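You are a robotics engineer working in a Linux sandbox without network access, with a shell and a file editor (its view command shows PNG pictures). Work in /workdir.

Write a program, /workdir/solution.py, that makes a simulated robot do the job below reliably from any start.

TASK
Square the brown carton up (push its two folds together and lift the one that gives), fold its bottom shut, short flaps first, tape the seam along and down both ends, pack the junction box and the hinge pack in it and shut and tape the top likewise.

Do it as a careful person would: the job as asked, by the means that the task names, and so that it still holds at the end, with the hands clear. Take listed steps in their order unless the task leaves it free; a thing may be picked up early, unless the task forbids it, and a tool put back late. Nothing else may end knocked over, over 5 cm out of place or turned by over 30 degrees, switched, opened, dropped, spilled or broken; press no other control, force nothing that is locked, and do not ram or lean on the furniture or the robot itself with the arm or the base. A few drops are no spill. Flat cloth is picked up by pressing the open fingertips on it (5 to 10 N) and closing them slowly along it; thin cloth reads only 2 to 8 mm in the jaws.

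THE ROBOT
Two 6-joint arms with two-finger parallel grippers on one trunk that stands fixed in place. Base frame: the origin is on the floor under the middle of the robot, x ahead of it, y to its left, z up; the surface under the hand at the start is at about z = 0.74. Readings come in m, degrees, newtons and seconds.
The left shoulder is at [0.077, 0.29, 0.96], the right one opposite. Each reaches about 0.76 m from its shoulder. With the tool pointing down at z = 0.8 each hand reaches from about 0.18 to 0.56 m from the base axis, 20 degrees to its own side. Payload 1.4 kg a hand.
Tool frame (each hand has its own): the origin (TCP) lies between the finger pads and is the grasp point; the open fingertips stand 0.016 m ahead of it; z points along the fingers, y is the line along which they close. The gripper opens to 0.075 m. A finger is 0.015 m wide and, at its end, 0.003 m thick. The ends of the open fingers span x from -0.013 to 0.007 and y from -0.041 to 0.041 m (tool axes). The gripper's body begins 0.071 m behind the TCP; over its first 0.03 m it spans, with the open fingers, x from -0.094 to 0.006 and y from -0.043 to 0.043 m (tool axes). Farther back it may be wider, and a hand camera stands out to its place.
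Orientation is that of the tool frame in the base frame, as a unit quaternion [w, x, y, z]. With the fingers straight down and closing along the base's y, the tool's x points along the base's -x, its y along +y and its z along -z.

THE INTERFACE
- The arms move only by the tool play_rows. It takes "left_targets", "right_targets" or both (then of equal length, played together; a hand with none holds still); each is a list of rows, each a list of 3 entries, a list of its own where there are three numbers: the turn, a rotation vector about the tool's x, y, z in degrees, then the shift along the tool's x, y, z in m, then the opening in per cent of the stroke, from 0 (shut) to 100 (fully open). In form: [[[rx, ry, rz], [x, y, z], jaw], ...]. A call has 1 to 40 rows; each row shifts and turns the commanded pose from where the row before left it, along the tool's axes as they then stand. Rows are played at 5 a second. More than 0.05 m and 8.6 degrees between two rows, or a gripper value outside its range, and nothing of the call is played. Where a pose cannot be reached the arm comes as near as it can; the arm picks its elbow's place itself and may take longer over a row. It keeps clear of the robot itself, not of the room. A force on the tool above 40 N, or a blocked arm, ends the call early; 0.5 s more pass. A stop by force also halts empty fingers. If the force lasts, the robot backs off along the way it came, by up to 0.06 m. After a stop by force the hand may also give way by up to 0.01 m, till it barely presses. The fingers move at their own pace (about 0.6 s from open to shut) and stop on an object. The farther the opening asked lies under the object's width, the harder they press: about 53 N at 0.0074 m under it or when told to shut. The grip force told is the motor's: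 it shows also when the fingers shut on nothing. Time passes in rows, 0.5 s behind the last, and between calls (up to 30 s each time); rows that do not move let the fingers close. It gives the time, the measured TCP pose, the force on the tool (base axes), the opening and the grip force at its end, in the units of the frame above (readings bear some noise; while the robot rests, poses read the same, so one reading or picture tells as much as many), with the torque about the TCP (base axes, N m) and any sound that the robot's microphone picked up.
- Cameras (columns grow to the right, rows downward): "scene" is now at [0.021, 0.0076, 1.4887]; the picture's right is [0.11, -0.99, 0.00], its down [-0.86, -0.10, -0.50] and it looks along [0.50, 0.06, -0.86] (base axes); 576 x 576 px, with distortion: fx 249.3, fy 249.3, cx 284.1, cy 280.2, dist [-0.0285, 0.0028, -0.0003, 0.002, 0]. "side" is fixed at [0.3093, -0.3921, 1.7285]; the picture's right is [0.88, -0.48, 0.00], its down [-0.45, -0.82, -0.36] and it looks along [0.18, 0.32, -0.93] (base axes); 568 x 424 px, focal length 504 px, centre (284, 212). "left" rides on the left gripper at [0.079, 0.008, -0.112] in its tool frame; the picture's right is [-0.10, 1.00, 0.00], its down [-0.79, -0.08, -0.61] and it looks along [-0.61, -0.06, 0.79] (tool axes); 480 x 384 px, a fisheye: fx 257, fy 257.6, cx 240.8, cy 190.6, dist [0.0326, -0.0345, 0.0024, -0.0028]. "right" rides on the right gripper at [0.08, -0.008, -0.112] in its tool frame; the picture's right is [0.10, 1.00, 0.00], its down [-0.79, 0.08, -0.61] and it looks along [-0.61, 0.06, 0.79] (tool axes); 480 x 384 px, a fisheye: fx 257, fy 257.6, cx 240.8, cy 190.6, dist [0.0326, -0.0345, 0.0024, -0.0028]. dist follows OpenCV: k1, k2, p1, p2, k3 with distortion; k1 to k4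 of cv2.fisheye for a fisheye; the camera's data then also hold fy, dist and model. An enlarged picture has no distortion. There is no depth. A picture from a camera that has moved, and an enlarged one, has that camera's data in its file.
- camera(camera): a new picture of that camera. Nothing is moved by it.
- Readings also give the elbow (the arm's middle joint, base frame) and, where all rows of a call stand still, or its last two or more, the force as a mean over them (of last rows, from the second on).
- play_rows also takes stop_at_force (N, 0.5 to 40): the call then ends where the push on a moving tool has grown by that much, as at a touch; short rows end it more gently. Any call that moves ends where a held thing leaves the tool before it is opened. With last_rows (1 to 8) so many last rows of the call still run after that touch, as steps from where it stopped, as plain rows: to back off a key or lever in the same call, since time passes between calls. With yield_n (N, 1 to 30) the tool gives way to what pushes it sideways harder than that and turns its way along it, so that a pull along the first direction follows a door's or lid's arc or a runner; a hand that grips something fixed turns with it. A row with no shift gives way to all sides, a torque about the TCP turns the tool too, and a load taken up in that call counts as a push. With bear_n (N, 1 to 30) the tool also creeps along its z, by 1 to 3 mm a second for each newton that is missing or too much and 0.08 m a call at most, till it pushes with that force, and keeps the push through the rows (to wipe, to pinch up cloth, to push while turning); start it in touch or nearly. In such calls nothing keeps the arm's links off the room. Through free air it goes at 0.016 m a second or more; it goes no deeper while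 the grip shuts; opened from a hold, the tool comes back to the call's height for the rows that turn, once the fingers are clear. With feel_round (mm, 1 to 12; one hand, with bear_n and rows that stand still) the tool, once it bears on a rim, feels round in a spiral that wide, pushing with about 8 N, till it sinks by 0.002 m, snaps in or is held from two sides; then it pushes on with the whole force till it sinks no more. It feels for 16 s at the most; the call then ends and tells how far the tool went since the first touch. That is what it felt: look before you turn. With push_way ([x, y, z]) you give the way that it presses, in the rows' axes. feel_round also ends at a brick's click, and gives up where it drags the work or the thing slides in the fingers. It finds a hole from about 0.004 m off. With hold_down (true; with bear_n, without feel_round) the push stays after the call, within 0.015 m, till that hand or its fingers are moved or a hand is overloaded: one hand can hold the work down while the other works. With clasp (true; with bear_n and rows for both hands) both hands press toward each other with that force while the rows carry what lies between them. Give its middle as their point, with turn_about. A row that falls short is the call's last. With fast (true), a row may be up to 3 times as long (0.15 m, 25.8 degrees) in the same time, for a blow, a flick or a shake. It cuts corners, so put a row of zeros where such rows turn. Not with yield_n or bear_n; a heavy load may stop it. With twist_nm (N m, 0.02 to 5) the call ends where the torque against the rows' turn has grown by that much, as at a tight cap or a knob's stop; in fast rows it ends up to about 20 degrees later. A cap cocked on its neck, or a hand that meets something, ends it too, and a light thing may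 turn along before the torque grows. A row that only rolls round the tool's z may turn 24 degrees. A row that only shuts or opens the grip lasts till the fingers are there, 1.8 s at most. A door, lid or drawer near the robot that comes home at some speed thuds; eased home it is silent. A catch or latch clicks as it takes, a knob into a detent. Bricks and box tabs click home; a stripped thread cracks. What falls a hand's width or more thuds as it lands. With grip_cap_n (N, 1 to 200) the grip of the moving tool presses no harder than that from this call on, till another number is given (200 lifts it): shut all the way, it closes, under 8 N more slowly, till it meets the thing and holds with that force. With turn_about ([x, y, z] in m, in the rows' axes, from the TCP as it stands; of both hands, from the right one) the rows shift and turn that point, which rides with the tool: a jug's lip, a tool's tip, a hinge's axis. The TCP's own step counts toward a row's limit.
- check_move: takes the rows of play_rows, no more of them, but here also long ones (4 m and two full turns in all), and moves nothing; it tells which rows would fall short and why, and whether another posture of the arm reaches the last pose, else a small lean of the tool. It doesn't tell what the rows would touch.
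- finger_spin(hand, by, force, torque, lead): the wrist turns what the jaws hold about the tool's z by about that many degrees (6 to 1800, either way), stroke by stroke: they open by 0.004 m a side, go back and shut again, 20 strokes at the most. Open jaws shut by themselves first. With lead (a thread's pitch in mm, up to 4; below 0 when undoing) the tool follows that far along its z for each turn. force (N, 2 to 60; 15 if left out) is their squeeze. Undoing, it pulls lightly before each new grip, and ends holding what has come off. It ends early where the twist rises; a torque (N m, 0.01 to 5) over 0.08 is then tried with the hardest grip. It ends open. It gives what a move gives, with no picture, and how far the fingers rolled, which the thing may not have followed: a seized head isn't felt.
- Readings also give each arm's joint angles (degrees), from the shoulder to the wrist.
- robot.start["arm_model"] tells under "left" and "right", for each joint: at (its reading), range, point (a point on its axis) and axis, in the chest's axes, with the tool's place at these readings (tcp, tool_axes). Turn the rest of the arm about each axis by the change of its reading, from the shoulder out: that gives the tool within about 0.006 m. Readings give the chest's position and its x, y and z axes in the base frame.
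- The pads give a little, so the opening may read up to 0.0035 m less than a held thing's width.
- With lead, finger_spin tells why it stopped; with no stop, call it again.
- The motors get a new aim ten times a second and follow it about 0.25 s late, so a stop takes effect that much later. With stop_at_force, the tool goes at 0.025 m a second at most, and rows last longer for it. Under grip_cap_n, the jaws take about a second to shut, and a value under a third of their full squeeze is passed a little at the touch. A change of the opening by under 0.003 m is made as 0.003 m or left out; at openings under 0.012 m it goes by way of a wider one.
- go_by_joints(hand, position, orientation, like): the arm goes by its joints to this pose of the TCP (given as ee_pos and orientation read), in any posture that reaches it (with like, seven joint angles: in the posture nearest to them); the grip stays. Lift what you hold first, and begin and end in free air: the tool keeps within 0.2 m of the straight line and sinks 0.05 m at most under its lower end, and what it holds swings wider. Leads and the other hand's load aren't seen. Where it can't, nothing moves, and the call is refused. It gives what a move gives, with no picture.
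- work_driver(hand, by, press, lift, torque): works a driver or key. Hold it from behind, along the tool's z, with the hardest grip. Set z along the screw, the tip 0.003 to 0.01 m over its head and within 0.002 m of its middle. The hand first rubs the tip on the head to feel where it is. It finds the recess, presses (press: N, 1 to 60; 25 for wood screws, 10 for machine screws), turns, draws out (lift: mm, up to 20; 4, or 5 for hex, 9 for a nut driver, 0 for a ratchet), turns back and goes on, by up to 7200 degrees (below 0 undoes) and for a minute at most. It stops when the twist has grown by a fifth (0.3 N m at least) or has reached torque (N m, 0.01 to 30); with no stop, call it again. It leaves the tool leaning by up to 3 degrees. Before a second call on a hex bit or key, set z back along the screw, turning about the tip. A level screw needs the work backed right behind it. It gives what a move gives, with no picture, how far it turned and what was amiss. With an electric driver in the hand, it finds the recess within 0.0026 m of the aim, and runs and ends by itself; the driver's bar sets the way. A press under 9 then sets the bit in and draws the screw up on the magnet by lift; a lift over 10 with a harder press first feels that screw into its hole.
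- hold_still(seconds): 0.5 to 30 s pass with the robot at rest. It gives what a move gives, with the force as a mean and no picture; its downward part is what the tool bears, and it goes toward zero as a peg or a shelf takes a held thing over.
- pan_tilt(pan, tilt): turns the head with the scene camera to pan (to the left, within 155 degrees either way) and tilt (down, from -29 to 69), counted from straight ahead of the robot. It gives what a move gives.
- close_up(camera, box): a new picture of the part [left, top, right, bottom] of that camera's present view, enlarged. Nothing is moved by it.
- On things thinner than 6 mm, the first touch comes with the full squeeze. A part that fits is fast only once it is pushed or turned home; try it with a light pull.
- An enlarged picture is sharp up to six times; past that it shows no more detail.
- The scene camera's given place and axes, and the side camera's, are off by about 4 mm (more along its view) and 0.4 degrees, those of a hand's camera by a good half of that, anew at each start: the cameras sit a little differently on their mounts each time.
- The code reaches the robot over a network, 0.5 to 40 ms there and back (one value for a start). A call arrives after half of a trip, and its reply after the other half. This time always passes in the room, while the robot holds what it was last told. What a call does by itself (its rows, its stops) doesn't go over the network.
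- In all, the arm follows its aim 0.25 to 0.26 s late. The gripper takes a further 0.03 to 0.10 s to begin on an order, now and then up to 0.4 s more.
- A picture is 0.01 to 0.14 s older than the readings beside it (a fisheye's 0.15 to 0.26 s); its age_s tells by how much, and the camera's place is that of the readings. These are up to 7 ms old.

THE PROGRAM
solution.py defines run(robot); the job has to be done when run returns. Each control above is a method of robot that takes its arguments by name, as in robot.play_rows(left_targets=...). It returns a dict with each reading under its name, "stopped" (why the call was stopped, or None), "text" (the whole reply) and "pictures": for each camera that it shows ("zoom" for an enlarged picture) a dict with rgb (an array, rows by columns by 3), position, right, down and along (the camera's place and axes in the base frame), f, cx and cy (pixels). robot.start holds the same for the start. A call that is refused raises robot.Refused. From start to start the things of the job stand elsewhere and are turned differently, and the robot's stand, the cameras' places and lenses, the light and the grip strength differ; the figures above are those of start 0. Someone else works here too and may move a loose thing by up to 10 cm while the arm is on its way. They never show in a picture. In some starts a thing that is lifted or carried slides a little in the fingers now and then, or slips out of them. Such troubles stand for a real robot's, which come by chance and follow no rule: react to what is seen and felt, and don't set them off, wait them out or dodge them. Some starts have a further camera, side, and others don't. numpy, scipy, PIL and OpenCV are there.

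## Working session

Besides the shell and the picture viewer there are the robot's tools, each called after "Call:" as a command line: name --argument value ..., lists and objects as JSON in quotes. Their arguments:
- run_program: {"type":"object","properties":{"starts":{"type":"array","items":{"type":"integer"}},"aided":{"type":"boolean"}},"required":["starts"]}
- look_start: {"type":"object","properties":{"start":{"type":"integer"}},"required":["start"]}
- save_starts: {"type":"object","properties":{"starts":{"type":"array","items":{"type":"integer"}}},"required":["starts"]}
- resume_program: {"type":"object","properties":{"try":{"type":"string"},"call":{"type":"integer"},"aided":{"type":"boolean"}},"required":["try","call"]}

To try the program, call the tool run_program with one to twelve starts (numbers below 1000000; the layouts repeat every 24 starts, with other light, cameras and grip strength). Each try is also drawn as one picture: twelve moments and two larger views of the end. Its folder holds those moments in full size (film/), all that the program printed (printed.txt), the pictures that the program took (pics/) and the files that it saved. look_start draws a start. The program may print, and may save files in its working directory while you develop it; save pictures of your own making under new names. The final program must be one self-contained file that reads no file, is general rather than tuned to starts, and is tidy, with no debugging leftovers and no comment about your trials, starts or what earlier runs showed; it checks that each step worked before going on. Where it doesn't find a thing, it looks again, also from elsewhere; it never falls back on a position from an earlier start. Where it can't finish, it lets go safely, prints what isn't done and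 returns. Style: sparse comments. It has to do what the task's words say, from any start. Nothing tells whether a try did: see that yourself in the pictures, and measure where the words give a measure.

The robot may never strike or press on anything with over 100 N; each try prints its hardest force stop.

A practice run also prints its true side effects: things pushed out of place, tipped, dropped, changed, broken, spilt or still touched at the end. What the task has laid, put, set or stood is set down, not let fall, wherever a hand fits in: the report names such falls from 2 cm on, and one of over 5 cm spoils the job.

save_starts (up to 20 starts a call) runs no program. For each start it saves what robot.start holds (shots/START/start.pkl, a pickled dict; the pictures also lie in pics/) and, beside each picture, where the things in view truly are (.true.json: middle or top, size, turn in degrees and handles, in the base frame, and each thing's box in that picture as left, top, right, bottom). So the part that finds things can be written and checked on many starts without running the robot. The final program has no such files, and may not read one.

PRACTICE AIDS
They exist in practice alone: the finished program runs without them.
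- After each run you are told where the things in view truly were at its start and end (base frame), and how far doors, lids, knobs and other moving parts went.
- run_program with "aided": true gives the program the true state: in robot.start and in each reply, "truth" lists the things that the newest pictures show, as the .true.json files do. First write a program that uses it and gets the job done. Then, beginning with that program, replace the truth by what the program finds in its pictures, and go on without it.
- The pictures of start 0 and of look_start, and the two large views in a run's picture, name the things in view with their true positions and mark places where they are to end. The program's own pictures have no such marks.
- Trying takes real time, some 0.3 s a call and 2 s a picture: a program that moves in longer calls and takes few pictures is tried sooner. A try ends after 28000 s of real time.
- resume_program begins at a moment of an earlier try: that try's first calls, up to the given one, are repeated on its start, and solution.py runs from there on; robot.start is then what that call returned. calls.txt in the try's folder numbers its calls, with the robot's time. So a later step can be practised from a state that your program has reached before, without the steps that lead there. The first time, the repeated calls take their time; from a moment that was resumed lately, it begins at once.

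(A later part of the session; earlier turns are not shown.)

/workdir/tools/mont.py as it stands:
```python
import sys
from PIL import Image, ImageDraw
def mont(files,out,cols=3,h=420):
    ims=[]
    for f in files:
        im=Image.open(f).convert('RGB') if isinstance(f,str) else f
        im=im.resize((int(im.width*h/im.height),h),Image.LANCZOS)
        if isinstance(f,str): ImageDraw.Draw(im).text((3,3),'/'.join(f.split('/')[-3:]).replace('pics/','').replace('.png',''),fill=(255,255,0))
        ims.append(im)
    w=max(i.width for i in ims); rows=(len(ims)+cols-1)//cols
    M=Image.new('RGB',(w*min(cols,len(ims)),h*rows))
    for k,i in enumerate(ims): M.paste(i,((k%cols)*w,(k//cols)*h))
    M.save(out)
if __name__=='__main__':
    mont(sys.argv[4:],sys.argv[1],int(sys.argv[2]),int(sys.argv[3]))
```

View /workdir/v/a.png

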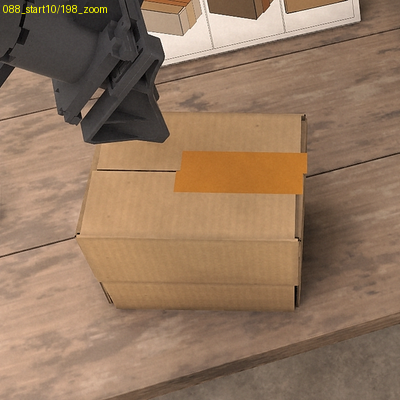

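```bash
cd /workdir; ls; wc -l src/*.py; ls exp tools; cat tools/mk.py; cat tools/last.sh
```

```text
exp
pics
runs
shots
solution.py
src
start0
tools
v
  122 src/bot.py
   21 src/box.py
  203 src/dev.py
  113 src/eye.py
   49 src/job.py
  144 src/kin.py
  107 src/plan.py
  401 src/work.py
 1160 total
exp:
e1.py
e10.py
e11.py
e12.py
e13.py
e14.py
e15.py
e16.py
e17.py
e18.py
e19.py
e2.py
e20.py
e21.py
e22.py
e23.py
e24.py
e25.py
e26.py
e27.py
e28.py
e29.py
e3.py
e30.py
e31.py
e32.py
e33.py
e34.py
e35.py
e36.py
e37.py
e38.py
e39.py
e4.py
e40.py
e41.py
e42.py
e43.py
e44.py
e45.py
e46.py
e47.py
e48.py
e5.py
e6.py
e7.py
e8.py
e9.py
g.py
old_carry.py
work_v1.py
work_v2.py

tools:
fr.py
fric.py
last.sh
lib.py
mk.py
mont.py
off.py
ortho.py
s1.py
s2.py
s3.py
#!/usr/bin/env python3
"""mk.py exp.py [run_dir call]: builds solution.py for an experiment"""
import sys,pickle,glob
src=''.join(open(f'/workdir/src/{n}.py').read() for n in ('kin','eye','box','plan','bot','job','work','dev'))
if len(sys.argv)>2:
    d=glob.glob(f'/workdir/runs/{sys.argv[2]}*')[0]
    log=pickle.load(open(d+'/log.pkl','rb')); n=int(sys.argv[3])
    e=dict([l for l in log if l['n']<=n][-1],n=n,r=None)
    src+='\nRESUME=pickle.loads(%r)\n'%pickle.dumps(e)
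open('/workdir/solution.py','w').write(src+open(sys.argv[1]).read()+'\nrun=quiet(run)\n')
#!/bin/bash
# last.sh [cols] [height] [n]: prints the newest try's output and makes v/a.png of its last n zooms
d=$(ls -d /workdir/runs/* | tail -1); echo $d; cut -c1-260 $d/out.txt
ls $d/pics/*zoom.png >/dev/null 2>&1 && python3 /workdir/tools/mont.py /workdir/v/a.png ${1:-4} ${2:-360} $(ls $d/pics/*zoom.png | tail -${3:-${1:-4}})
```

```bash
cd /workdir; cat src/kin.py src/box.py src/plan.py
```

```text
import numpy as np
import cv2
from scipy.spatial.transform import Rotation
from scipy.optimize import least_squares

X, Y, Z = np.eye(3)
BASE = {"left": np.array([0.06, 0.3, 0.96]), "right": np.array([0.06, -0.3, 0.96])}
UPPER, FORE, FORE_BEND, WRIST = 0.264, np.hypot(0.245, 0.06), np.arctan2(0.06, 0.245), 0.074
REACH = UPPER + FORE - 0.006
TCP = np.array([0.044, 0.0, 0.1663])
LOW = np.radians([-148, -88, -66, -88, -88, -118])
HIGH = np.radians([148, 118, 85, 88, 88, 118])
FLANGE = np.array([[0.0, 0, 1], [0, 1, 0], [-1, 0, 0]])


def vec(*a):
    return np.array(a, float)


def unit(v):
    v = np.asarray(v, float)
    return v / np.linalg.norm(v)


def expm(w):
    return cv2.Rodrigues(np.asarray(w, float))[0]


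def logm(R):
    return Rotation.from_matrix(R).as_rotvec()


def rot(axis, deg):
    return expm(unit(axis) * np.radians(deg))


def pose(p=(0, 0, 0), R=None):
    T = np.eye(4)
    T[:3, 3] = p
    if R is not None:
        T[:3, :3] = R
    return T


def inv(T):
    return pose(-T[:3, :3].T @ T[:3, 3], T[:3, :3].T)


def at(T, p):
    return np.asarray(p, float) @ T[:3, :3].T + T[:3, 3]


def heading(v):
    return np.degrees(np.arctan2(v[1], v[0]))


def shifted(T, d):
    return pose(T[:3, 3] + d, T[:3, :3])


def blend(A, B, t):
    R = A[:3, :3] @ expm(t * logm(A[:3, :3].T @ B[:3, :3]))
    return pose(A[:3, 3] + t * (B[:3, 3] - A[:3, 3]), R)


def frame(z, y):
    z = unit(z)
    x = unit(np.cross(y, z))
    return np.column_stack([x, np.cross(z, x), z])


def wrap(deg, period=360):
    return (deg + period / 2) % period - period / 2


def chain(side, q):
    """Joint origins, joint axes and the tool pose at joint angles q."""
    R = expm(Z * q[0])
    p = BASE[side]
    points, axes = [p], [Z]
    for step, axis, angle in (((0.02, 0, 0), Y, q[1]), ((0, 0, UPPER), Y, q[2]), ((0.245, 0, 0.06), Y, q[3]),
                              ((WRIST, 0, 0), -Z, q[4]), ((0, 0, 0), X, q[5])):
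        p = p + R @ step
        points.append(p)
        axes.append(R @ axis)
        R = R @ expm(axis * angle)
    R = R @ FLANGE
    return np.array(points), np.array(axes), pose(p + R @ TCP, R)


def fk(side, q):
    return chain(side, q)[2]


def ik(side, T):
    """Elbow-up joint angles for tool poses, and their least distance from a limit in degrees."""
    w = T[..., :3, 3] - T[..., :3, :3] @ TCP - BASE[side]
    yaw = np.arctan2(w[..., 1], w[..., 0])
    R, c, s = T[..., :3, :3] @ FLANGE.T, np.cos(yaw)[..., None], np.sin(yaw)[..., None]
    ahead, aside = c * R[..., 0, :] + s * R[..., 1, :], c * R[..., 1, :] - s * R[..., 0, :]
    pitch = (np.arctan2(-R[..., 2, 0], ahead[..., 0]) + np.pi / 2) % (2 * np.pi) - np.pi / 2
    swing = -np.arcsin(np.clip(aside[..., 0], -1, 1))
    roll = np.arctan2(-aside[..., 2], aside[..., 1])
    r = np.hypot(w[..., 0], w[..., 1]) - 0.02 - WRIST * np.cos(pitch)
    h = w[..., 2] + WRIST * np.sin(pitch)
    d = np.hypot(r, h)
    elbow = np.arccos(np.clip((np.minimum(d, REACH) ** 2 - UPPER ** 2 - FORE ** 2) / (2 * UPPER * FORE), -1, 1))
    q2 = np.arctan2(r, h) - np.arctan2(FORE * np.sin(elbow), UPPER + FORE * np.cos(elbow))
    q3 = elbow + FORE_BEND - np.pi / 2
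    q = np.stack([yaw, q2, q3, pitch - q2 - q3, swing, roll], -1)
    off_trunk = np.maximum(BASE[side][0] + (r + 0.02) * np.cos(yaw) - 0.2, h - 0.02)
    return q, np.minimum(np.degrees(np.minimum(q - LOW, HIGH - q)).min(-1), np.minimum(REACH - d, off_trunk) * 500)


STIFF = vec(75, 75, 75, 9, 9, 9)
TIP = vec(0, 0, 0.016)


def tip(p, R, point=TIP):
    return pose(p - R @ point, R)


def levers(side, q, point):
    points, axes, T = chain(side, q)
    return np.cross(axes, at(T, point) - points)


def pressing(side, T, force, point=TIP):
    """The command that makes the soft joints exert `force` at a tool point while the tool stays at T."""
    q = ik(side, T)[0]
    return fk(side, q + levers(side, q, point) @ force / STIFF)


def droop(q):
    return vec(0, 0, 0, 0.018 * np.cos(q[1:4].sum()), 0, 0)


def down(yaw=0, lean=0, toward=None):
    """The tool pointing down, its camera toward the robot at yaw 0, then leaned toward a heading."""
    return rot(rot(Z, yaw if toward is None else toward) @ Y, -lean) @ rot(Z, yaw) @ frame(-Z, Y)


def arc(radius, deg):
    return radius * np.cos(np.radians(deg)), radius * np.sin(np.radians(deg))


LONG, SHORT, FLAP, BOARD = 0.2, 0.14, 0.0714, 0.0035
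CREASES = (0.0456, 0.0418)
HEIGHT = CREASES[0] + BOARD / 2


def boards(angle, flaps):
    """The carton's walls, bottom flaps and top flaps as (pose, half sizes); x runs along a long wall, y from bottom to top."""
    c, s = arc(SHORT, angle)
    a, b = vec(-LONG - c, 0, -SHORT) / 2, vec(LONG - c, 0, -SHORT) / 2
    ring = [a, b, b + vec(c, 0, s), a + vec(c, 0, s), a]
    walls, lids = [], []
    for i in range(4):
        along = unit(ring[i + 1] - ring[i])
        W = pose((ring[i] + ring[i + 1]) / 2, frame(np.cross(along, Y), Y)) @ pose(-Z * BOARD / 2)
        walls.append((W, vec((LONG, SHORT)[i % 2] / 2, CREASES[i % 2], BOARD / 2)))
    for i, bend in enumerate(flaps):
        (W, half), end = walls[i % 4], 1 if i > 3 else -1
        lids.append((W @ pose(Y * end * half[1], rot(X, end * bend)) @ pose(Y * end * FLAP / 2), vec(half[0] - 0.003, FLAP / 2, BOARD / 2)))
    return walls + lids
LIMB = 0.04
ATTITUDES = np.array([down(yaw, lean, toward) for lean in range(0, 95, 10)
                      for toward in np.linspace(-180, 180, 1 + round(30 * np.sin(np.radians(lean))), endpoint=False)
                      for yaw in range(-180, 180, 15)])


def hull(opening):
    """Points on the hand in tool axes, and the room that each should have."""
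    points = []
    for s in (-1, 1):
        for d in (0.012, 0.027, 0.042, 0.058, 0.074):
            points += [(x, s * (opening / 2 + 0.003 + 0.31 * d), 0.016 - d) for x in np.linspace(0.006, -0.004 - 1.23 * d, 2 + int(d / 0.018))]
        points += [(x, s * y, z) for x in (-0.094, -0.06, -0.027, 0.006) for y in (0.015, 0.043) for z in (-0.073, -0.097)]
        points += [(x, s * 0.018, z) for x in (0.035, 0.068, 0.1) for z in (-0.107, -0.137)]
    points += [(x - 0.044, y, z) for x, y in zip(*arc(0.034, np.arange(0, 360, 60))) for z in (-0.13, -0.165, -0.195)]
    points = np.array(points)
    return points, np.minimum(0.22 * np.hypot(points[:, 0], points[:, 2] - 0.016), 0.02)


def carried(T, points):
    return points @ np.swapaxes(T[..., :3, :3], -1, -2) + T[..., None, :3, 3]


def distance(points, solids):
    least = np.full(points.shape[:-1], np.inf)
    for P, half in solids:
        d = abs(at(inv(P), points)) - half
        least = np.minimum(least, np.linalg.norm(np.maximum(d, 0), axis=-1) + np.minimum(d.max(-1), 0))
    return least


def room(T, solids, opening=0.0):
    """The hand's clearance at poses T; 1 is ample, 0 is a touch."""
    points, need = hull(opening)
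    return (distance(carried(T, points), solids) / need).min(-1)


def forearm(side, T):
    """The middles of balls of radius LIMB that fill the forearm and the wrist."""
    q = ik(side, T)[0]
    out = np.stack([np.cos(q[..., 0]), np.sin(q[..., 0]), 0 * q[..., 0]], -1)
    way = lambda pitch: out * np.cos(pitch)[..., None] - Z * np.sin(pitch)[..., None]
    elbow = BASE[side] + 0.02 * out + UPPER * way(q[..., 1] - np.pi / 2)
    fore, pitch = FORE * way(q[..., 1] + q[..., 2] - FORE_BEND), q[..., 1:4].sum(-1)
    wrist = elbow + fore + WRIST * way(pitch)
    return np.stack([elbow + t * fore for t in (0.4, 0.6, 0.8, 1)] + [wrist, wrist + 0.045 * way(pitch - np.pi / 2)], -2)


def ease(side, T, solids, opening=0.0):
    score = ik(side, T)[1] / 18
    fine = score > 0
    score[fine] = np.min([score[fine], room(T[fine], solids, opening), (distance(forearm(side, T[fine]), solids).min(-1) - LIMB) / 0.02], 0)
    return score


def clearance(side, T, solids, opening):
    points = np.r_[hull(opening)[0], [TIP + Y * opening / 2, TIP - Y * opening / 2]]
    return np.minimum(distance(carried(T, points), solids).min(-1), distance(forearm(side, T), solids).min(-1) - LIMB)


def tips(p, R, point=TIP):
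    T = np.tile(np.eye(4), (len(R), 1, 1))
    T[:, :3, :3], T[:, :3, 3] = R, p - R @ point
    return T


def touch(p, normal, R):
    """The pose in which the shut fingertips touch a face at p."""
    return tip(p + normal * (abs(normal @ R) @ (0.006, 0.003, 0)), R)


def attitude(side, stations, opening=0.0, like=None, among=ATTITUDES):
    """The one attitude of the tool that best serves all (tip place, solids) stations."""
    score = np.full(len(among), 1.0)
    for p, _ in stations:
        score = np.minimum(score, ik(side, tips(p, among))[1] / 18)
    for p, solids in stations:
        fine = score > min(0.3, score.max() - 0.01)
        score[fine] = np.minimum(score[fine], room(tips(p, among[fine]), solids, opening))
        score[~fine] -= 9
    best = np.argmax(score + (0 if like is None else 0.1 * np.einsum("nij,ij->n", among, like)))
    return among[best], score[best]


def body(T, opening=0.0):
    """The hand as solids."""
    parts = (((-0.012, 0, -0.002), (0.018, opening / 2 + 0.008, 0.016)), ((-0.034, 0, -0.038), (0.04, opening / 2 + 0.02, 0.02)),
             ((-0.044, 0, -0.08), (0.05, max(0.043, opening / 2 + 0.026), 0.022)), ((-0.044, 0, -0.15), (0.034, 0.036, 0.05)), ((0.045, 0, -0.122), (0.055, 0.018, 0.016)))
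    return [(T @ pose(p), vec(*half)) for p, half in parts]


def pair(paths, scores, opening=0.0, tries=40):
    """The best left and right path, with the hands clear of each other."""
    left, right = (np.argsort(-scores[s])[:tries * k] for s, k in (("left", 1), ("right", 8)))
    points = carried(paths["right"][right], hull(opening)[0])
    best = -np.inf, None
    for i in left:
        if scores["left"][i] <= best[0]:
            break
        gap = np.min([distance(points[:, k], body(T, opening)).min(-1) for k, T in enumerate(paths["left"][i])], 0)
        wrists = np.linalg.norm((paths["right"][right] - paths["left"][i]) @ np.r_[-TCP, 1], axis=-1).min(-1) - 0.145
        score = np.minimum(np.minimum(scores["right"][right], np.minimum(gap, wrists) / 0.02), scores["left"][i])
        if score.max() > best[0]:
            best = score.max(), dict(left=i, right=right[score.argmax()])
    return best
```

```bash
cd /workdir; cat src/bot.py src/job.py src/eye.py src/dev.py
```

```text
import re
SIDES = ("left", "right")


def friction(q):
    weight = 0.92 * np.sin(q[1]) + 0.58 * np.cos(q[1] + q[2] - FORE_BEND) + 0.15 * np.cos(q[1:4].sum())
    return np.radians([0.28, 0.21 + abs(weight), 0.85, 1.0, 0.8, 0.8])


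class Halt(Exception):
    pass


class Bot:
    def __init__(self, robot):
        self.robot = robot
        self.last = robot.start
        self.offset = {s: np.zeros(6) for s in SIDES}
        self.cmd = {s: self.hand(s) for s in SIDES}
        self.sent = {s: self.read(s) for s in SIDES}
        self.drag = {s: np.zeros(6) for s in SIDES}
        self.jaw = {s: 100.0 for s in SIDES}
        self.load = {s: (0.0, TIP) for s in SIDES}

    def read(self, side):
        w, x, y, z = self.last[side + "_orientation"]
        return pose(self.last[side + "_ee_pos"], Rotation.from_quat([x, y, z, w]).as_matrix())

    def hand(self, side):
        q = ik(side, self.read(side))[0]
        return fk(side, q + self.offset[side] + droop(q))

    def opening(self, side):
        return self.last[side + "_opening"]

    def force(self, side):
        return vec(*self.last.get(side + "_mean force", self.last[side + "_force"]))

    def line(self, side, *goals, speed=0.12, spin=35, start=None):
        path, A = [], self.cmd[side] if start is None else start
        for B in goals:
            n = int(np.ceil(max(np.linalg.norm(B[:3, 3] - A[:3, 3]) / (0.2 * speed),
                                np.degrees(np.linalg.norm(logm(A[:3, :3].T @ B[:3, :3]))) / (0.2 * spin), 1)))
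            path += [blend(A, B, (i + 1) / n) for i in range(n)]
            A = B
        return path

    def swing(self, side, B, start=None):
        A = self.cmd[side] if start is None else start
        qa, qb = ik(side, A)[0], ik(side, B)[0]
        for n in range(1, 200):
            path = [A] + [fk(side, qa + (qb - qa) * (i + 1) / n) for i in range(n - 1)] + [B]
            steps = [inv(P) @ Q for P, Q in zip(path, path[1:])]
            if all(np.linalg.norm(D[:3, 3]) < 0.04 and np.linalg.norm(logm(D[:3, :3])) < 0.13 for D in steps):
                break
        return path[1:]

    def play(self, left=None, right=None, jaws=None, rest=0, **options):
        """Follows the paths, leading each joint by its friction. False if the call was cut short."""
        paths = {s: list(p) for s, p in zip(SIDES, (left, right)) if p is not None}
        for s, value in (jaws or {}).items():
            self.jaw[s] = float(value)
            paths.setdefault(s, [self.cmd[s]])
        state = {s: (self.cmd[s], self.sent[s], self.drag[s]) for s in paths}
        rows = []
        for i in range(max(map(len, paths.values())) + rest):
            new, parts = {}, 1
            for s, (aim, sent, drag) in state.items():
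                T = paths[s][min(i, len(paths[s]) - 1)]
                q, margin = ik(s, T)
                if margin < 0 and i == len(paths[s]) - 1:
                    print("!! limit", s, round(margin, 1), np.degrees(q).round(0))
                    if margin < -10: raise Halt("out of reach")
                drag = np.clip(drag + (q - ik(s, aim)[0]) / 0.003, -1, 1)
                sag = levers(s, q, self.load[s][1])[:, 2] * self.load[s][0] / STIFF
                new[s] = T, fk(s, np.clip(q - self.offset[s] - droop(q) + sag + friction(q) * drag, LOW + 0.01, HIGH - 0.01)), drag
                D = inv(sent) @ new[s][1]
                parts = max(parts, int(np.linalg.norm(D[:3, 3]) / 0.049) + 1, int(np.linalg.norm(logm(D[:3, :3])) / 0.148) + 1)
            rows += [{s: (blend(state[s][0], new[s][0], k / parts), blend(state[s][1], new[s][1], k / parts), new[s][2]) for s in paths}
                     for k in range(1, parts + 1)]
            state = new
        for first in range(0, len(rows), 40):
            chunk, args = rows[first:first + 40], {}
            for s in paths:
                sent = [self.sent[s]] + [row[s][1] for row in chunk]
                steps = [inv(P) @ Q for P, Q in zip(sent, sent[1:])]
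                args[s + "_targets"] = [[np.degrees(logm(D[:3, :3])).tolist(), D[:3, 3].tolist(), self.jaw[s]] for D in steps]
            self.last = self.robot.play_rows(**args, **options)
            why = self.last["stopped"] or next((v for k, v in self.last.items() if "out of reach" in k), "")
            row = re.search(r"row (\d+)", why)
            for s in paths:
                self.cmd[s], self.sent[s], self.drag[s] = chunk[int(row.group(1)) - 1 if row else -1][s]
            if "now the measured" in why:
                for s in SIDES:
                    self.cmd[s], self.sent[s] = self.hand(s), self.read(s)
                    self.drag[s] = np.zeros(6)
            self.after()
            if why:
                print("!! stopped", why)
                return False
        return True

    def home(self, side, T):
        x, y, z, w = Rotation.from_matrix(T[:3, :3]).as_quat()
        self.last = self.robot.go_by_joints(hand=side, position=T[:3, 3].tolist(), orientation=[w, x, y, z])
        self.cmd[side], self.sent[side], self.drag[side] = T, T, np.zeros(6)
        self.after()

    def after(self):
        pass

    def go(self, side, *goals, jaw=None, speed=0.12, spin=35, **options):
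        return self.play(**{side: self.line(side, *goals, speed=speed, spin=spin)}, jaws=None if jaw is None else {side: jaw}, **options)

    def grip(self, side, jaw, **options):
        return self.play(jaws={side: jaw}, rest=2, **options)

    def settle(self, rounds=2, **goals):
        for _ in range(rounds):
            self.play(**{s: self.line(s, shifted(self.cmd[s], at(T, TIP) - at(self.hand(s), TIP))) for s, T in goals.items()}, rest=1)


SIGN = {"left": 1, "right": -1}
PARK = {"left": pose((0.2, 0.47, 1.0), down(50, 10)), "right": pose((0.17, -0.5, 1.0), down(-60, 10))}
SURVEY = ((0.36, 0.27, 0.97, 60, 10, -20), (0.44, 0.2, 0.93, 10, 15, -10), (0.42, 0.14, 0.9, -20, 45, -70),
          (0.46, 0.16, 0.92, -30, 45, -25), (0.42, 0.17, 0.97, -95, 20, -40))


class Job:
    def __init__(self, bot):
        self.bot, self.robot = bot, bot.robot
        self.z = 0.74

    def move(self, jaws=None, rest=0, **goals):
        return self.bot.play(**{s: self.bot.swing(s, T) for s, T in goals.items()}, jaws=jaws, rest=rest)

    def zoom(self, point, size):
        u, v = project(self.scene, point)
        half = size / 2 * self.scene["f"] / ((point - self.scene["position"]) @ self.scene["along"])
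        box = np.clip([u - half, v - half, u + half, v + half], 0, self.pixels).round().astype(int).tolist()
        cam = self.robot.close_up(camera="scene", box=box)["pictures"]["zoom"]
        return placed({k: cam[k] for k in ("rgb", "f", "cx", "cy")}, view(self.scene))

    def survey(self):
        bot = self.bot
        self.move(**PARK)
        self.robot.pan_tilt(pan=-12, tilt=58)
        self.scene = dict(self.robot.camera(camera="scene")["pictures"]["scene"].items())
        self.pixels = len(self.scene["rgb"])
        cams = [self.scene] + [self.zoom(vec(0.52, y, self.z), 0.55) for y in (0.15, -0.45, -0.15)]
        top = mosaic(cams, self.z)
        L = at(inv(cartontruth(bot)[0]), grid(self.z))
        usable = (abs(L[..., 0] - 0.07) > 0.19) | (abs(L[..., 1]) > 0.14)
        shots = []
        for x, y, z, yaw, lean, toward in SURVEY:
            self.move(rest=1, **{s: pose((x, k * y - 0.08, z), down(k * yaw, lean, k * toward)) for s, k in SIGN.items()})
            for s in SIDES:
                cam = dict(self.robot.camera(camera=s)["pictures"][s].items())
                found = locate(cam, top, self.z, usable)
                if found:
                    shots.append((s, ik(s, bot.read(s))[0], inv(bot.read(s)) @ view(cam), cam, *found[1:]))
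        self.scene, self.z, arms = calibrate(self.scene, self.z, shots)
        self.scene.pop("rgb")
        print("calib", [len(s[4]) for s in shots], "z", self.z, bot.truth["junction box"]["foot_top_z"][0], [np.degrees(a[:6]).round(1) for a in arms.values()])
        for s in SIDES:
            bot.offset[s] = arms[s][:6]
            bot.cmd[s] = bot.hand(s)
        self.mount = {s: nudged(mount, arms[s][6:]) for s, _, mount, *_ in shots}
        self.move(**{s: pose((0.36, k * 0.2 - 0.05, 0.95), down(-k * 20, 20)) for s, k in SIGN.items()})


def view(cam):
    return pose(cam["position"], frame(cam["along"], cam["down"]))


def placed(cam, T):
    return dict(cam, position=T[:3, 3], right=T[:3, 0], down=T[:3, 1], along=T[:3, 2])


def project(cam, P):
    x, y, z = np.moveaxis(at(inv(view(cam)), P), -1, 0)
    if cam.get("model") == "fisheye":
        r = np.hypot(x, y) + 1e-12
        t = np.minimum(np.arctan2(r, z), 1.3)
        s = t * np.polyval([*cam["dist"][::-1], 1], t * t) / r
        x, y = x * s, y * s
    else:
        x, y = x / z, y / z
        if "dist" in cam:
            k1, k2, p1, p2, k3 = cam["dist"]
            r = x * x + y * y
            s = np.polyval([k3, k2, k1, 1], r)
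            x, y = x * s + 2 * p1 * x * y + p2 * (r + 2 * x * x), y * s + p1 * (r + 2 * y * y) + 2 * p2 * x * y
    return np.stack([cam["cx"] + cam["f"] * x, cam["cy"] + cam.get("fy", cam["f"]) * y], -1) - 0.5


def sample(cam, P, image=None):
    """The picture's colours at a grid of points, and where it shows them."""
    uv = project(cam, P).astype(np.float32)
    image = cam["rgb"] if image is None else image
    h, w = image.shape[:2]
    seen = (uv[..., 0] > 1) & (uv[..., 0] < w - 2) & (uv[..., 1] > 1) & (uv[..., 1] < h - 2)
    if cam.get("model") == "fisheye":
        seen &= np.hypot(uv[..., 0] - cam["cx"], uv[..., 1] - cam["cy"]) < cam["f"]
    return cv2.remap(image, uv[..., 0], uv[..., 1], cv2.INTER_LINEAR, borderMode=cv2.BORDER_REPLICATE), seen


CELL = 0.00125
CORNER = vec(0.1, -0.85)


def grid(z):
    x, y = np.meshgrid(CORNER[0] + CELL * np.arange(680), CORNER[1] + CELL * np.arange(1120), indexing="ij")
    return np.stack([x, y, np.full_like(x, z)], -1)


def mosaic(cams, z):
    G = grid(z)
    top = np.zeros(G.shape, np.uint8)
    for cam in cams:
        image, seen = sample(cam, G)
        top[seen] = image[seen]
    return top


def grain(rgb):
    g = np.log(rgb.astype(np.float32).sum(-1) + 20)
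    return np.clip(cv2.GaussianBlur(g, (0, 0), 1.2) - cv2.GaussianBlur(g, (0, 0), 5), -0.08, 0.08)


def nudged(T, d):
    return pose(T[:3, 3] + d[:3], expm(d[3:6]) @ T[:3, :3])


def locate(cam, top, z, usable, reaches=(44, 8, 3)):
    """Matches a hand picture to the table's grain: the camera as it truly stands, table points and their pixels."""
    G, ref, half = grid(z), grain(top), 16
    for reach in reaches:
        image, seen = sample(cam, G)
        ray = G - cam["position"]
        seen &= np.linalg.norm(ray, axis=-1) < 2.2 * abs(ray[0, 0, 2])
        good = cv2.erode((seen & usable).astype(np.uint8), np.ones((2 * half, 2 * half), np.uint8))
        mine, m = grain(image), half + reach
        a, b = [], []
        for i in range(m, G.shape[0] - m, 14):
            for j in range(m, G.shape[1] - m, 14):
                if not good[i, j]:
                    continue
                score = cv2.matchTemplate(ref[i - m:i + m + 1, j - m:j + m + 1], mine[i - half:i + half + 1, j - half:j + half + 1], cv2.TM_CCOEFF_NORMED)
                p, q = np.unravel_index(score.argmax(), score.shape)
                if score[p, q] > (0.55 if reach > 10 else 0.75) and 0 < p < 2 * reach and 0 < q < 2 * reach:
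                    peak = [(s[2] - s[0]) / (4 * s[1] - 2 * s[0] - 2 * s[2] + 1e-9) for s in (score[p - 1:p + 2, q], score[p, q - 1:q + 2])]
                    a.append(G[i, j])
                    b.append(G[i, j] + CELL * vec(p - reach + peak[0], q - reach + peak[1], 0))
        if len(a) < 15:
            return None
        a, b = np.array(a), np.array(b)
        keep = cv2.findHomography(a[:, :2] * 1000, b[:, :2] * 1000, cv2.RANSAC, 3 if reach > 10 else 1.2)[1].ravel() > 0
        if keep.sum() < 15:
            return None
        points, pixels, V = b[keep], project(cam, a[keep]), view(cam)
        fit = least_squares(lambda d: np.r_[(project(placed(cam, nudged(V, d)), points) - pixels).ravel(), d[:3] * 50, d[3:] * 10], np.zeros(6), loss="soft_l1")
        cam = placed(cam, nudged(V, fit.x))
    return cam, points, pixels


def calibrate(scene, z, shots):
    """Fits the scene camera's place, the table's height, the joints' offsets and the hand cameras' mounts to matched pictures."""
    spread = np.r_[[0.004] * 3, [0.007] * 3, 0.01, ([0.012, 0.012, 0.02, 0.05, 0.04, 0.05] + [0.002] * 3 + [0.004] * 3) * 2,
                   ([0.001] * 3 + [0.006] * 3) * len(shots)]

    def errors(x):
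        out, eye = [x / spread], scene["position"] + x[:3]
        for i, (side, q, mount, cam, points, pixels) in enumerate(shots):
            arm, some = x[7 + 12 * SIDES.index(side):], slice(None, None, len(points) // 30 + 1)
            ray = (points[some] - scene["position"]) @ expm(x[3:6]).T
            T = nudged(fk(side, q + arm[:6] + droop(q)), x[31 + 6 * i:]) @ nudged(mount, arm[6:])
            out.append((project(placed(cam, T), eye + ray * (z + x[6] - eye[2]) / ray[:, 2:]) - pixels[some]).ravel() / 0.35)
        return np.concatenate(out)

    x = least_squares(errors, np.zeros(len(spread)), x_scale=spread, loss="soft_l1", f_scale=3, max_nfev=12).x
    return placed(scene, nudged(view(scene), x)), z + x[6], dict(left=x[7:19], right=x[19:31])


import copy, pickle, time, os, json
np.set_printoptions(precision=4, suppress=True, linewidth=200)


class Counter:
    def __init__(self, robot, n):
        self._r, self.n, self.start, self.Refused = robot, n, robot.start, robot.Refused

    def __getattr__(self, name):
        f = getattr(self._r, name)
        def call(**k):
            self.n += 1
            return f(**k)
        return call


class Dev(Bot):
    job = None

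    def __init__(self, robot):
        st = globals().get("RESUME")
        Bot.__init__(self, Counter(robot, st["n"] if st else 0))
        self.log, self.truth, self.cams = [], {}, {}
        if st:
            self.cmd = {s: np.array(v) for s, v in st["cmd"].items()}
            self.sent = {s: np.array(v) for s, v in st["sent"].items()}
            self.drag = {s: np.array(v) for s, v in st["drag"].items()}
            self.jaw = st["jaw"]
            self.truth = st["truth"]
            self.offset, self.load = st["offset"], st["load"]
        self.note(robot.start)

    def note(self, r):
        self.fresh = set()
        for t in r.get("truth", []) or []:
            n = t["name"].replace("brown carton ", "")
            self.truth[n] = t
            self.fresh.add(n)

    def after(self):
        self.note(self.last)
        self.log.append(dict(n=self.robot.n, offset=dict(self.offset), load=dict(self.load), job=copy.deepcopy({k: v for k, v in vars(self.job).items() if k not in ("bot", "robot", "top")}) if self.job else None, cmd={s: T.tolist() for s, T in self.cmd.items()}, sent={s: T.tolist() for s, T in self.sent.items()}, drag={s: T.tolist() for s, T in self.drag.items()}, jaw=dict(self.jaw), truth=dict(self.truth), fresh=list(self.fresh),
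                             r={k: v for k, v in self.last.items() if k not in ("pictures", "truth")}))
        pickle.dump(self.log, open("log.pkl", "wb"))
        extra = [l for l in self.last["text"].split("\n") if not re.match(r"(left|right)[_ ](ee_pos|orientation|force|mean force|torque|opening|finger_force|joint|elbow)|chest|head|clock|stopped in|stops so far", l)]
        if extra:
            print(">>", *extra, end=" ")

    def show(self, tag, *sides):
        print(f"[{self.robot.n}] {tag}", end="")
        for s in sides:
            M, C = self.hand(s), self.cmd[s]
            print(f" {s[0].upper()}: p", M[:3, 3].round(3), "dp", ((M[:3, 3] - C[:3, 3]) * 1000).round(0).astype(int),
                  "F", self.force(s).round(0).astype(int), "op", round(self.opening(s) * 1000, 1), end="")
        print()

    def carton(self):
        T = self.truth
        f = lambda n: (("%d" if n in self.fresh else "(%d)") % T[n]["now"]) if n in T else "?"
        c = T.get("inside", {})
        print("     walls", f("left wall"), f("right wall"), f("back wall"), "| bot LRFB", *[f(s + " bottom flap") for s in ("left", "right", "front", "back")],
              "| top", *[f(s + " top flap") for s in ("left", "right", "front", "back")], "|", c.get("top"), c.get("yaw"),
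              *([T["brown carton"]["centre"], T["brown carton"]["tilt"]] if "brown carton" in self.fresh else []))

    def zoom(self, cam, P, size):
        if cam not in self.cams or cam in SIDES:
            self.cams[cam] = {k: v for k, v in self.robot.camera(camera=cam)["pictures"][cam].items()}
        c = self.cams[cam]
        u = project(c, P)
        h = size / 2 * c["f"] / ((np.asarray(P) - c["position"]) @ c["along"])
        H, W = c["rgb"].shape[:2]
        box = [max(0, u[0] - h), max(0, u[1] - h), min(W, u[0] + h), min(H, u[1] + h)]
        try:
            r = self.robot.close_up(camera=cam, box=[int(round(v)) for v in box])
        except self.robot.Refused as e:
            print("zoom refused", e); return
        self.note(r)
        r["pictures"]["zoom"]["rgb"]
        return r["pictures"]["zoom"]

    def head(self, P):
        d = np.asarray(P) - vec(0, 0, 1.5)
        self.last = self.robot.pan_tilt(pan=float(np.degrees(np.arctan2(d[1], d[0]))), tilt=float(min(68, np.degrees(np.arctan2(-d[2], np.hypot(*d[:2]))))))
        self.cams.pop("scene", None)
        self.after()


def quiet(fn):
    """Sends the prints to out.txt."""
    def run(robot):
        import contextlib, traceback
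        with open("out.txt", "w") as f, contextlib.redirect_stdout(f):
            try:
                fn(robot)
            except Exception:
                traceback.print_exc(file=f)
    return run


def flat(b):
    c=b.truth["inside"]; z=b.truth["junction box"]["foot_top_z"][0]
    return pose([c["top"][0],c["top"][1],z],rot(Z,c["yaw"]))@pose([0,0.0397,0]), c["yaw"]


def gunframe(b):
    g = b.truth["red tape gun"]
    return pose(g["handles"][0], rot(Z, g["yaw"]))


def guntruth(b):
    g = b.truth["red tape gun"]; h = vec(*g["handles"][0]); d = vec(*g["centre"]) - h
    R0 = b.read("right")[:3, :3] @ (b.job.H[:3, :3] if hasattr(b.job, "H") else np.array([[0, 0, -1], [0, 1, 0], [1, 0, 0.0]]))
    def err(w):
        R = expm(w) @ R0
        return np.r_[(R @ vec(0.0933, 0.0173, 0) - d) * 10, R[2, 2] - np.cos(np.radians(g["tilt"])), w * 0.02]
    return pose(h, expm(least_squares(err, np.zeros(3)).x) @ R0)


WALLS = ("front", "right", "back", "left")


def cartontruth(b):
    T = b.truth
    th = [T[n]["now"] if n != "back wall" else 180 - T[n]["now"] for n in ("left wall", "right wall", "back wall") if n in b.fresh] or [getattr(b, "th", 2 if "left wall" not in T else T["left wall"]["now"])]
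    b.th = th = th[0]
    names = ["brown carton"] + [w + " wall" for w in WALLS[1:]] + [w + e for e in (" bottom flap", " top flap") for w in WALLS]
    flaps = vec(*[T[n]["now"] if n in T else 0 for n in names[4:]])
    A, B = [], []
    for n, (P, half) in zip(names, boards(th, flaps)):
        if n in b.fresh:
            A.append(P[:3, 3]); B.append(T[n]["centre"])
            if "pivot" in T[n] and "flap" in n:
                A.append(at(P, Y * FLAP / 2 * (1 if "bottom" in n else -1))); B.append(T[n]["pivot"])
    if "inside" in b.fresh:
        A.append(vec(-arc(SHORT / 2, th)[0], -0.0397, 0)); B.append(T["inside"]["top"])
    c = T.get("brown carton") or T["inside"]
    K = T.get("K")
    if K is None:
        K = pose(T["inside"]["top"], rot(Z, c["yaw"])) @ pose(Y * 0.0397)
    if len(A) > 1:
        A, B = np.array(A), np.array(B)
        K = nudged(K, least_squares(lambda d: np.r_[(at(nudged(K, d), A) - B).ravel(), d * 0.002], np.zeros(6)).x)
    T["K"] = K
    return K, th, flaps


class Aided(Work):
    flipped = True

    def see(self):
        K, a, f = cartontruth(self.bot)
        if self.flipped:
            K, a, f = K @ pose(R=rot(Z, 180)), 180 - a, f[[4, 7, 6, 5, 0, 3, 2, 1]]
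        if K[1, 0] > 0 and K[2, 1] > 0.7:
            K, f = K @ pose((0, 0, arc(SHORT, a)[1] - SHORT), rot(Y, 180)), f[[2, 3, 0, 1, 6, 7, 4, 5]]
        return K, a, f

    def flat(self):
        K, angle, flaps = cartontruth(self.bot)
        yaw = heading(K[:3, 0])
        return pose((*at(K, -X * arc(SHORT / 2, angle)[0])[:2], self.z), rot(Z, yaw)), yaw, angle, flaps

    def gun(self):
        return gunframe(self.bot)

    def others(self):
        return [(pose(t["centre"], rot(Z, t["yaw"])), vec(*t["size"]) / 2) for n, t in self.bot.truth.items() if n in ("junction box", "hinge pack", "red tape gun") and t["foot_top_z"][0] < self.z + 0.003]


def begin(robot):
    b = Dev(robot)
    j = Aided(b)
    b.job = j
    if "RESUME" in globals():
        vars(j).update(RESUME["job"])
    def st(tag, *sides):
        K, th, f = cartontruth(b)
        s = f"[{b.robot.n}] {tag} K{K[:3, 3].round(3)} ypr{Rotation.from_matrix(K[:3, :3]).as_euler('ZYX', True).round().astype(int)} th {th:.0f} " + (f"FRBL {f.round().astype(int)}" if abs(f - getattr(b, "f0", 999)).max() > 2.5 else "")
        if "FRBL" in s: b.f0 = f
        for h in sides:
            s += f" {h[0].upper()}{(at(inv(K) @ b.hand(h), TIP) * 1000).round().astype(int)} F{b.force(h).round().astype(int)} o{b.opening(h) * 1000:.1f}"
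        print(re.sub(r"\[ +", "[", re.sub(" +", " ", s)))
    def snap(size=0.45, cam="side", P=None):
        b.zoom(cam if cam != "side" or "side" in robot.start["pictures"] else "scene", cartontruth(b)[0][:3, 3] if P is None else P, size)
    globals().update(st=st, snap=snap)
    return b, j
GROL = vec(0.2345, -0.0335, 0)


def GR(h, a):
    x = vec(np.cos(np.radians(a)), 0, -np.sin(np.radians(a))); y = vec(-x[2], 0, x[0])
    return rot(Z, h) @ np.column_stack([x, y, np.cross(x, y)])


def gst(b, tag):
    G = guntruth(b); K, th, f = cartontruth(b)
    K = b.job.see()[0]; I = lambda v: " ".join(str(int(round(x))) for x in np.ravel(v))
    print(b.robot.n, tag, "K", I(K[:2, 3] * 1000), I(heading(K[:3, 0])), "roller", I((at(inv(K) @ G, GROL) - Y * HEIGHT) * 1000), "hat", I([np.degrees(np.arctan2(G[0, 2], -G[1, 2])), np.degrees(np.arctan2(-G[2, 0], G[2, 1])), b.truth["red tape gun"]["tilt"]]), "F", I(b.force("right")),
          "" if "red tape gun" in b.fresh else "STALE")
```

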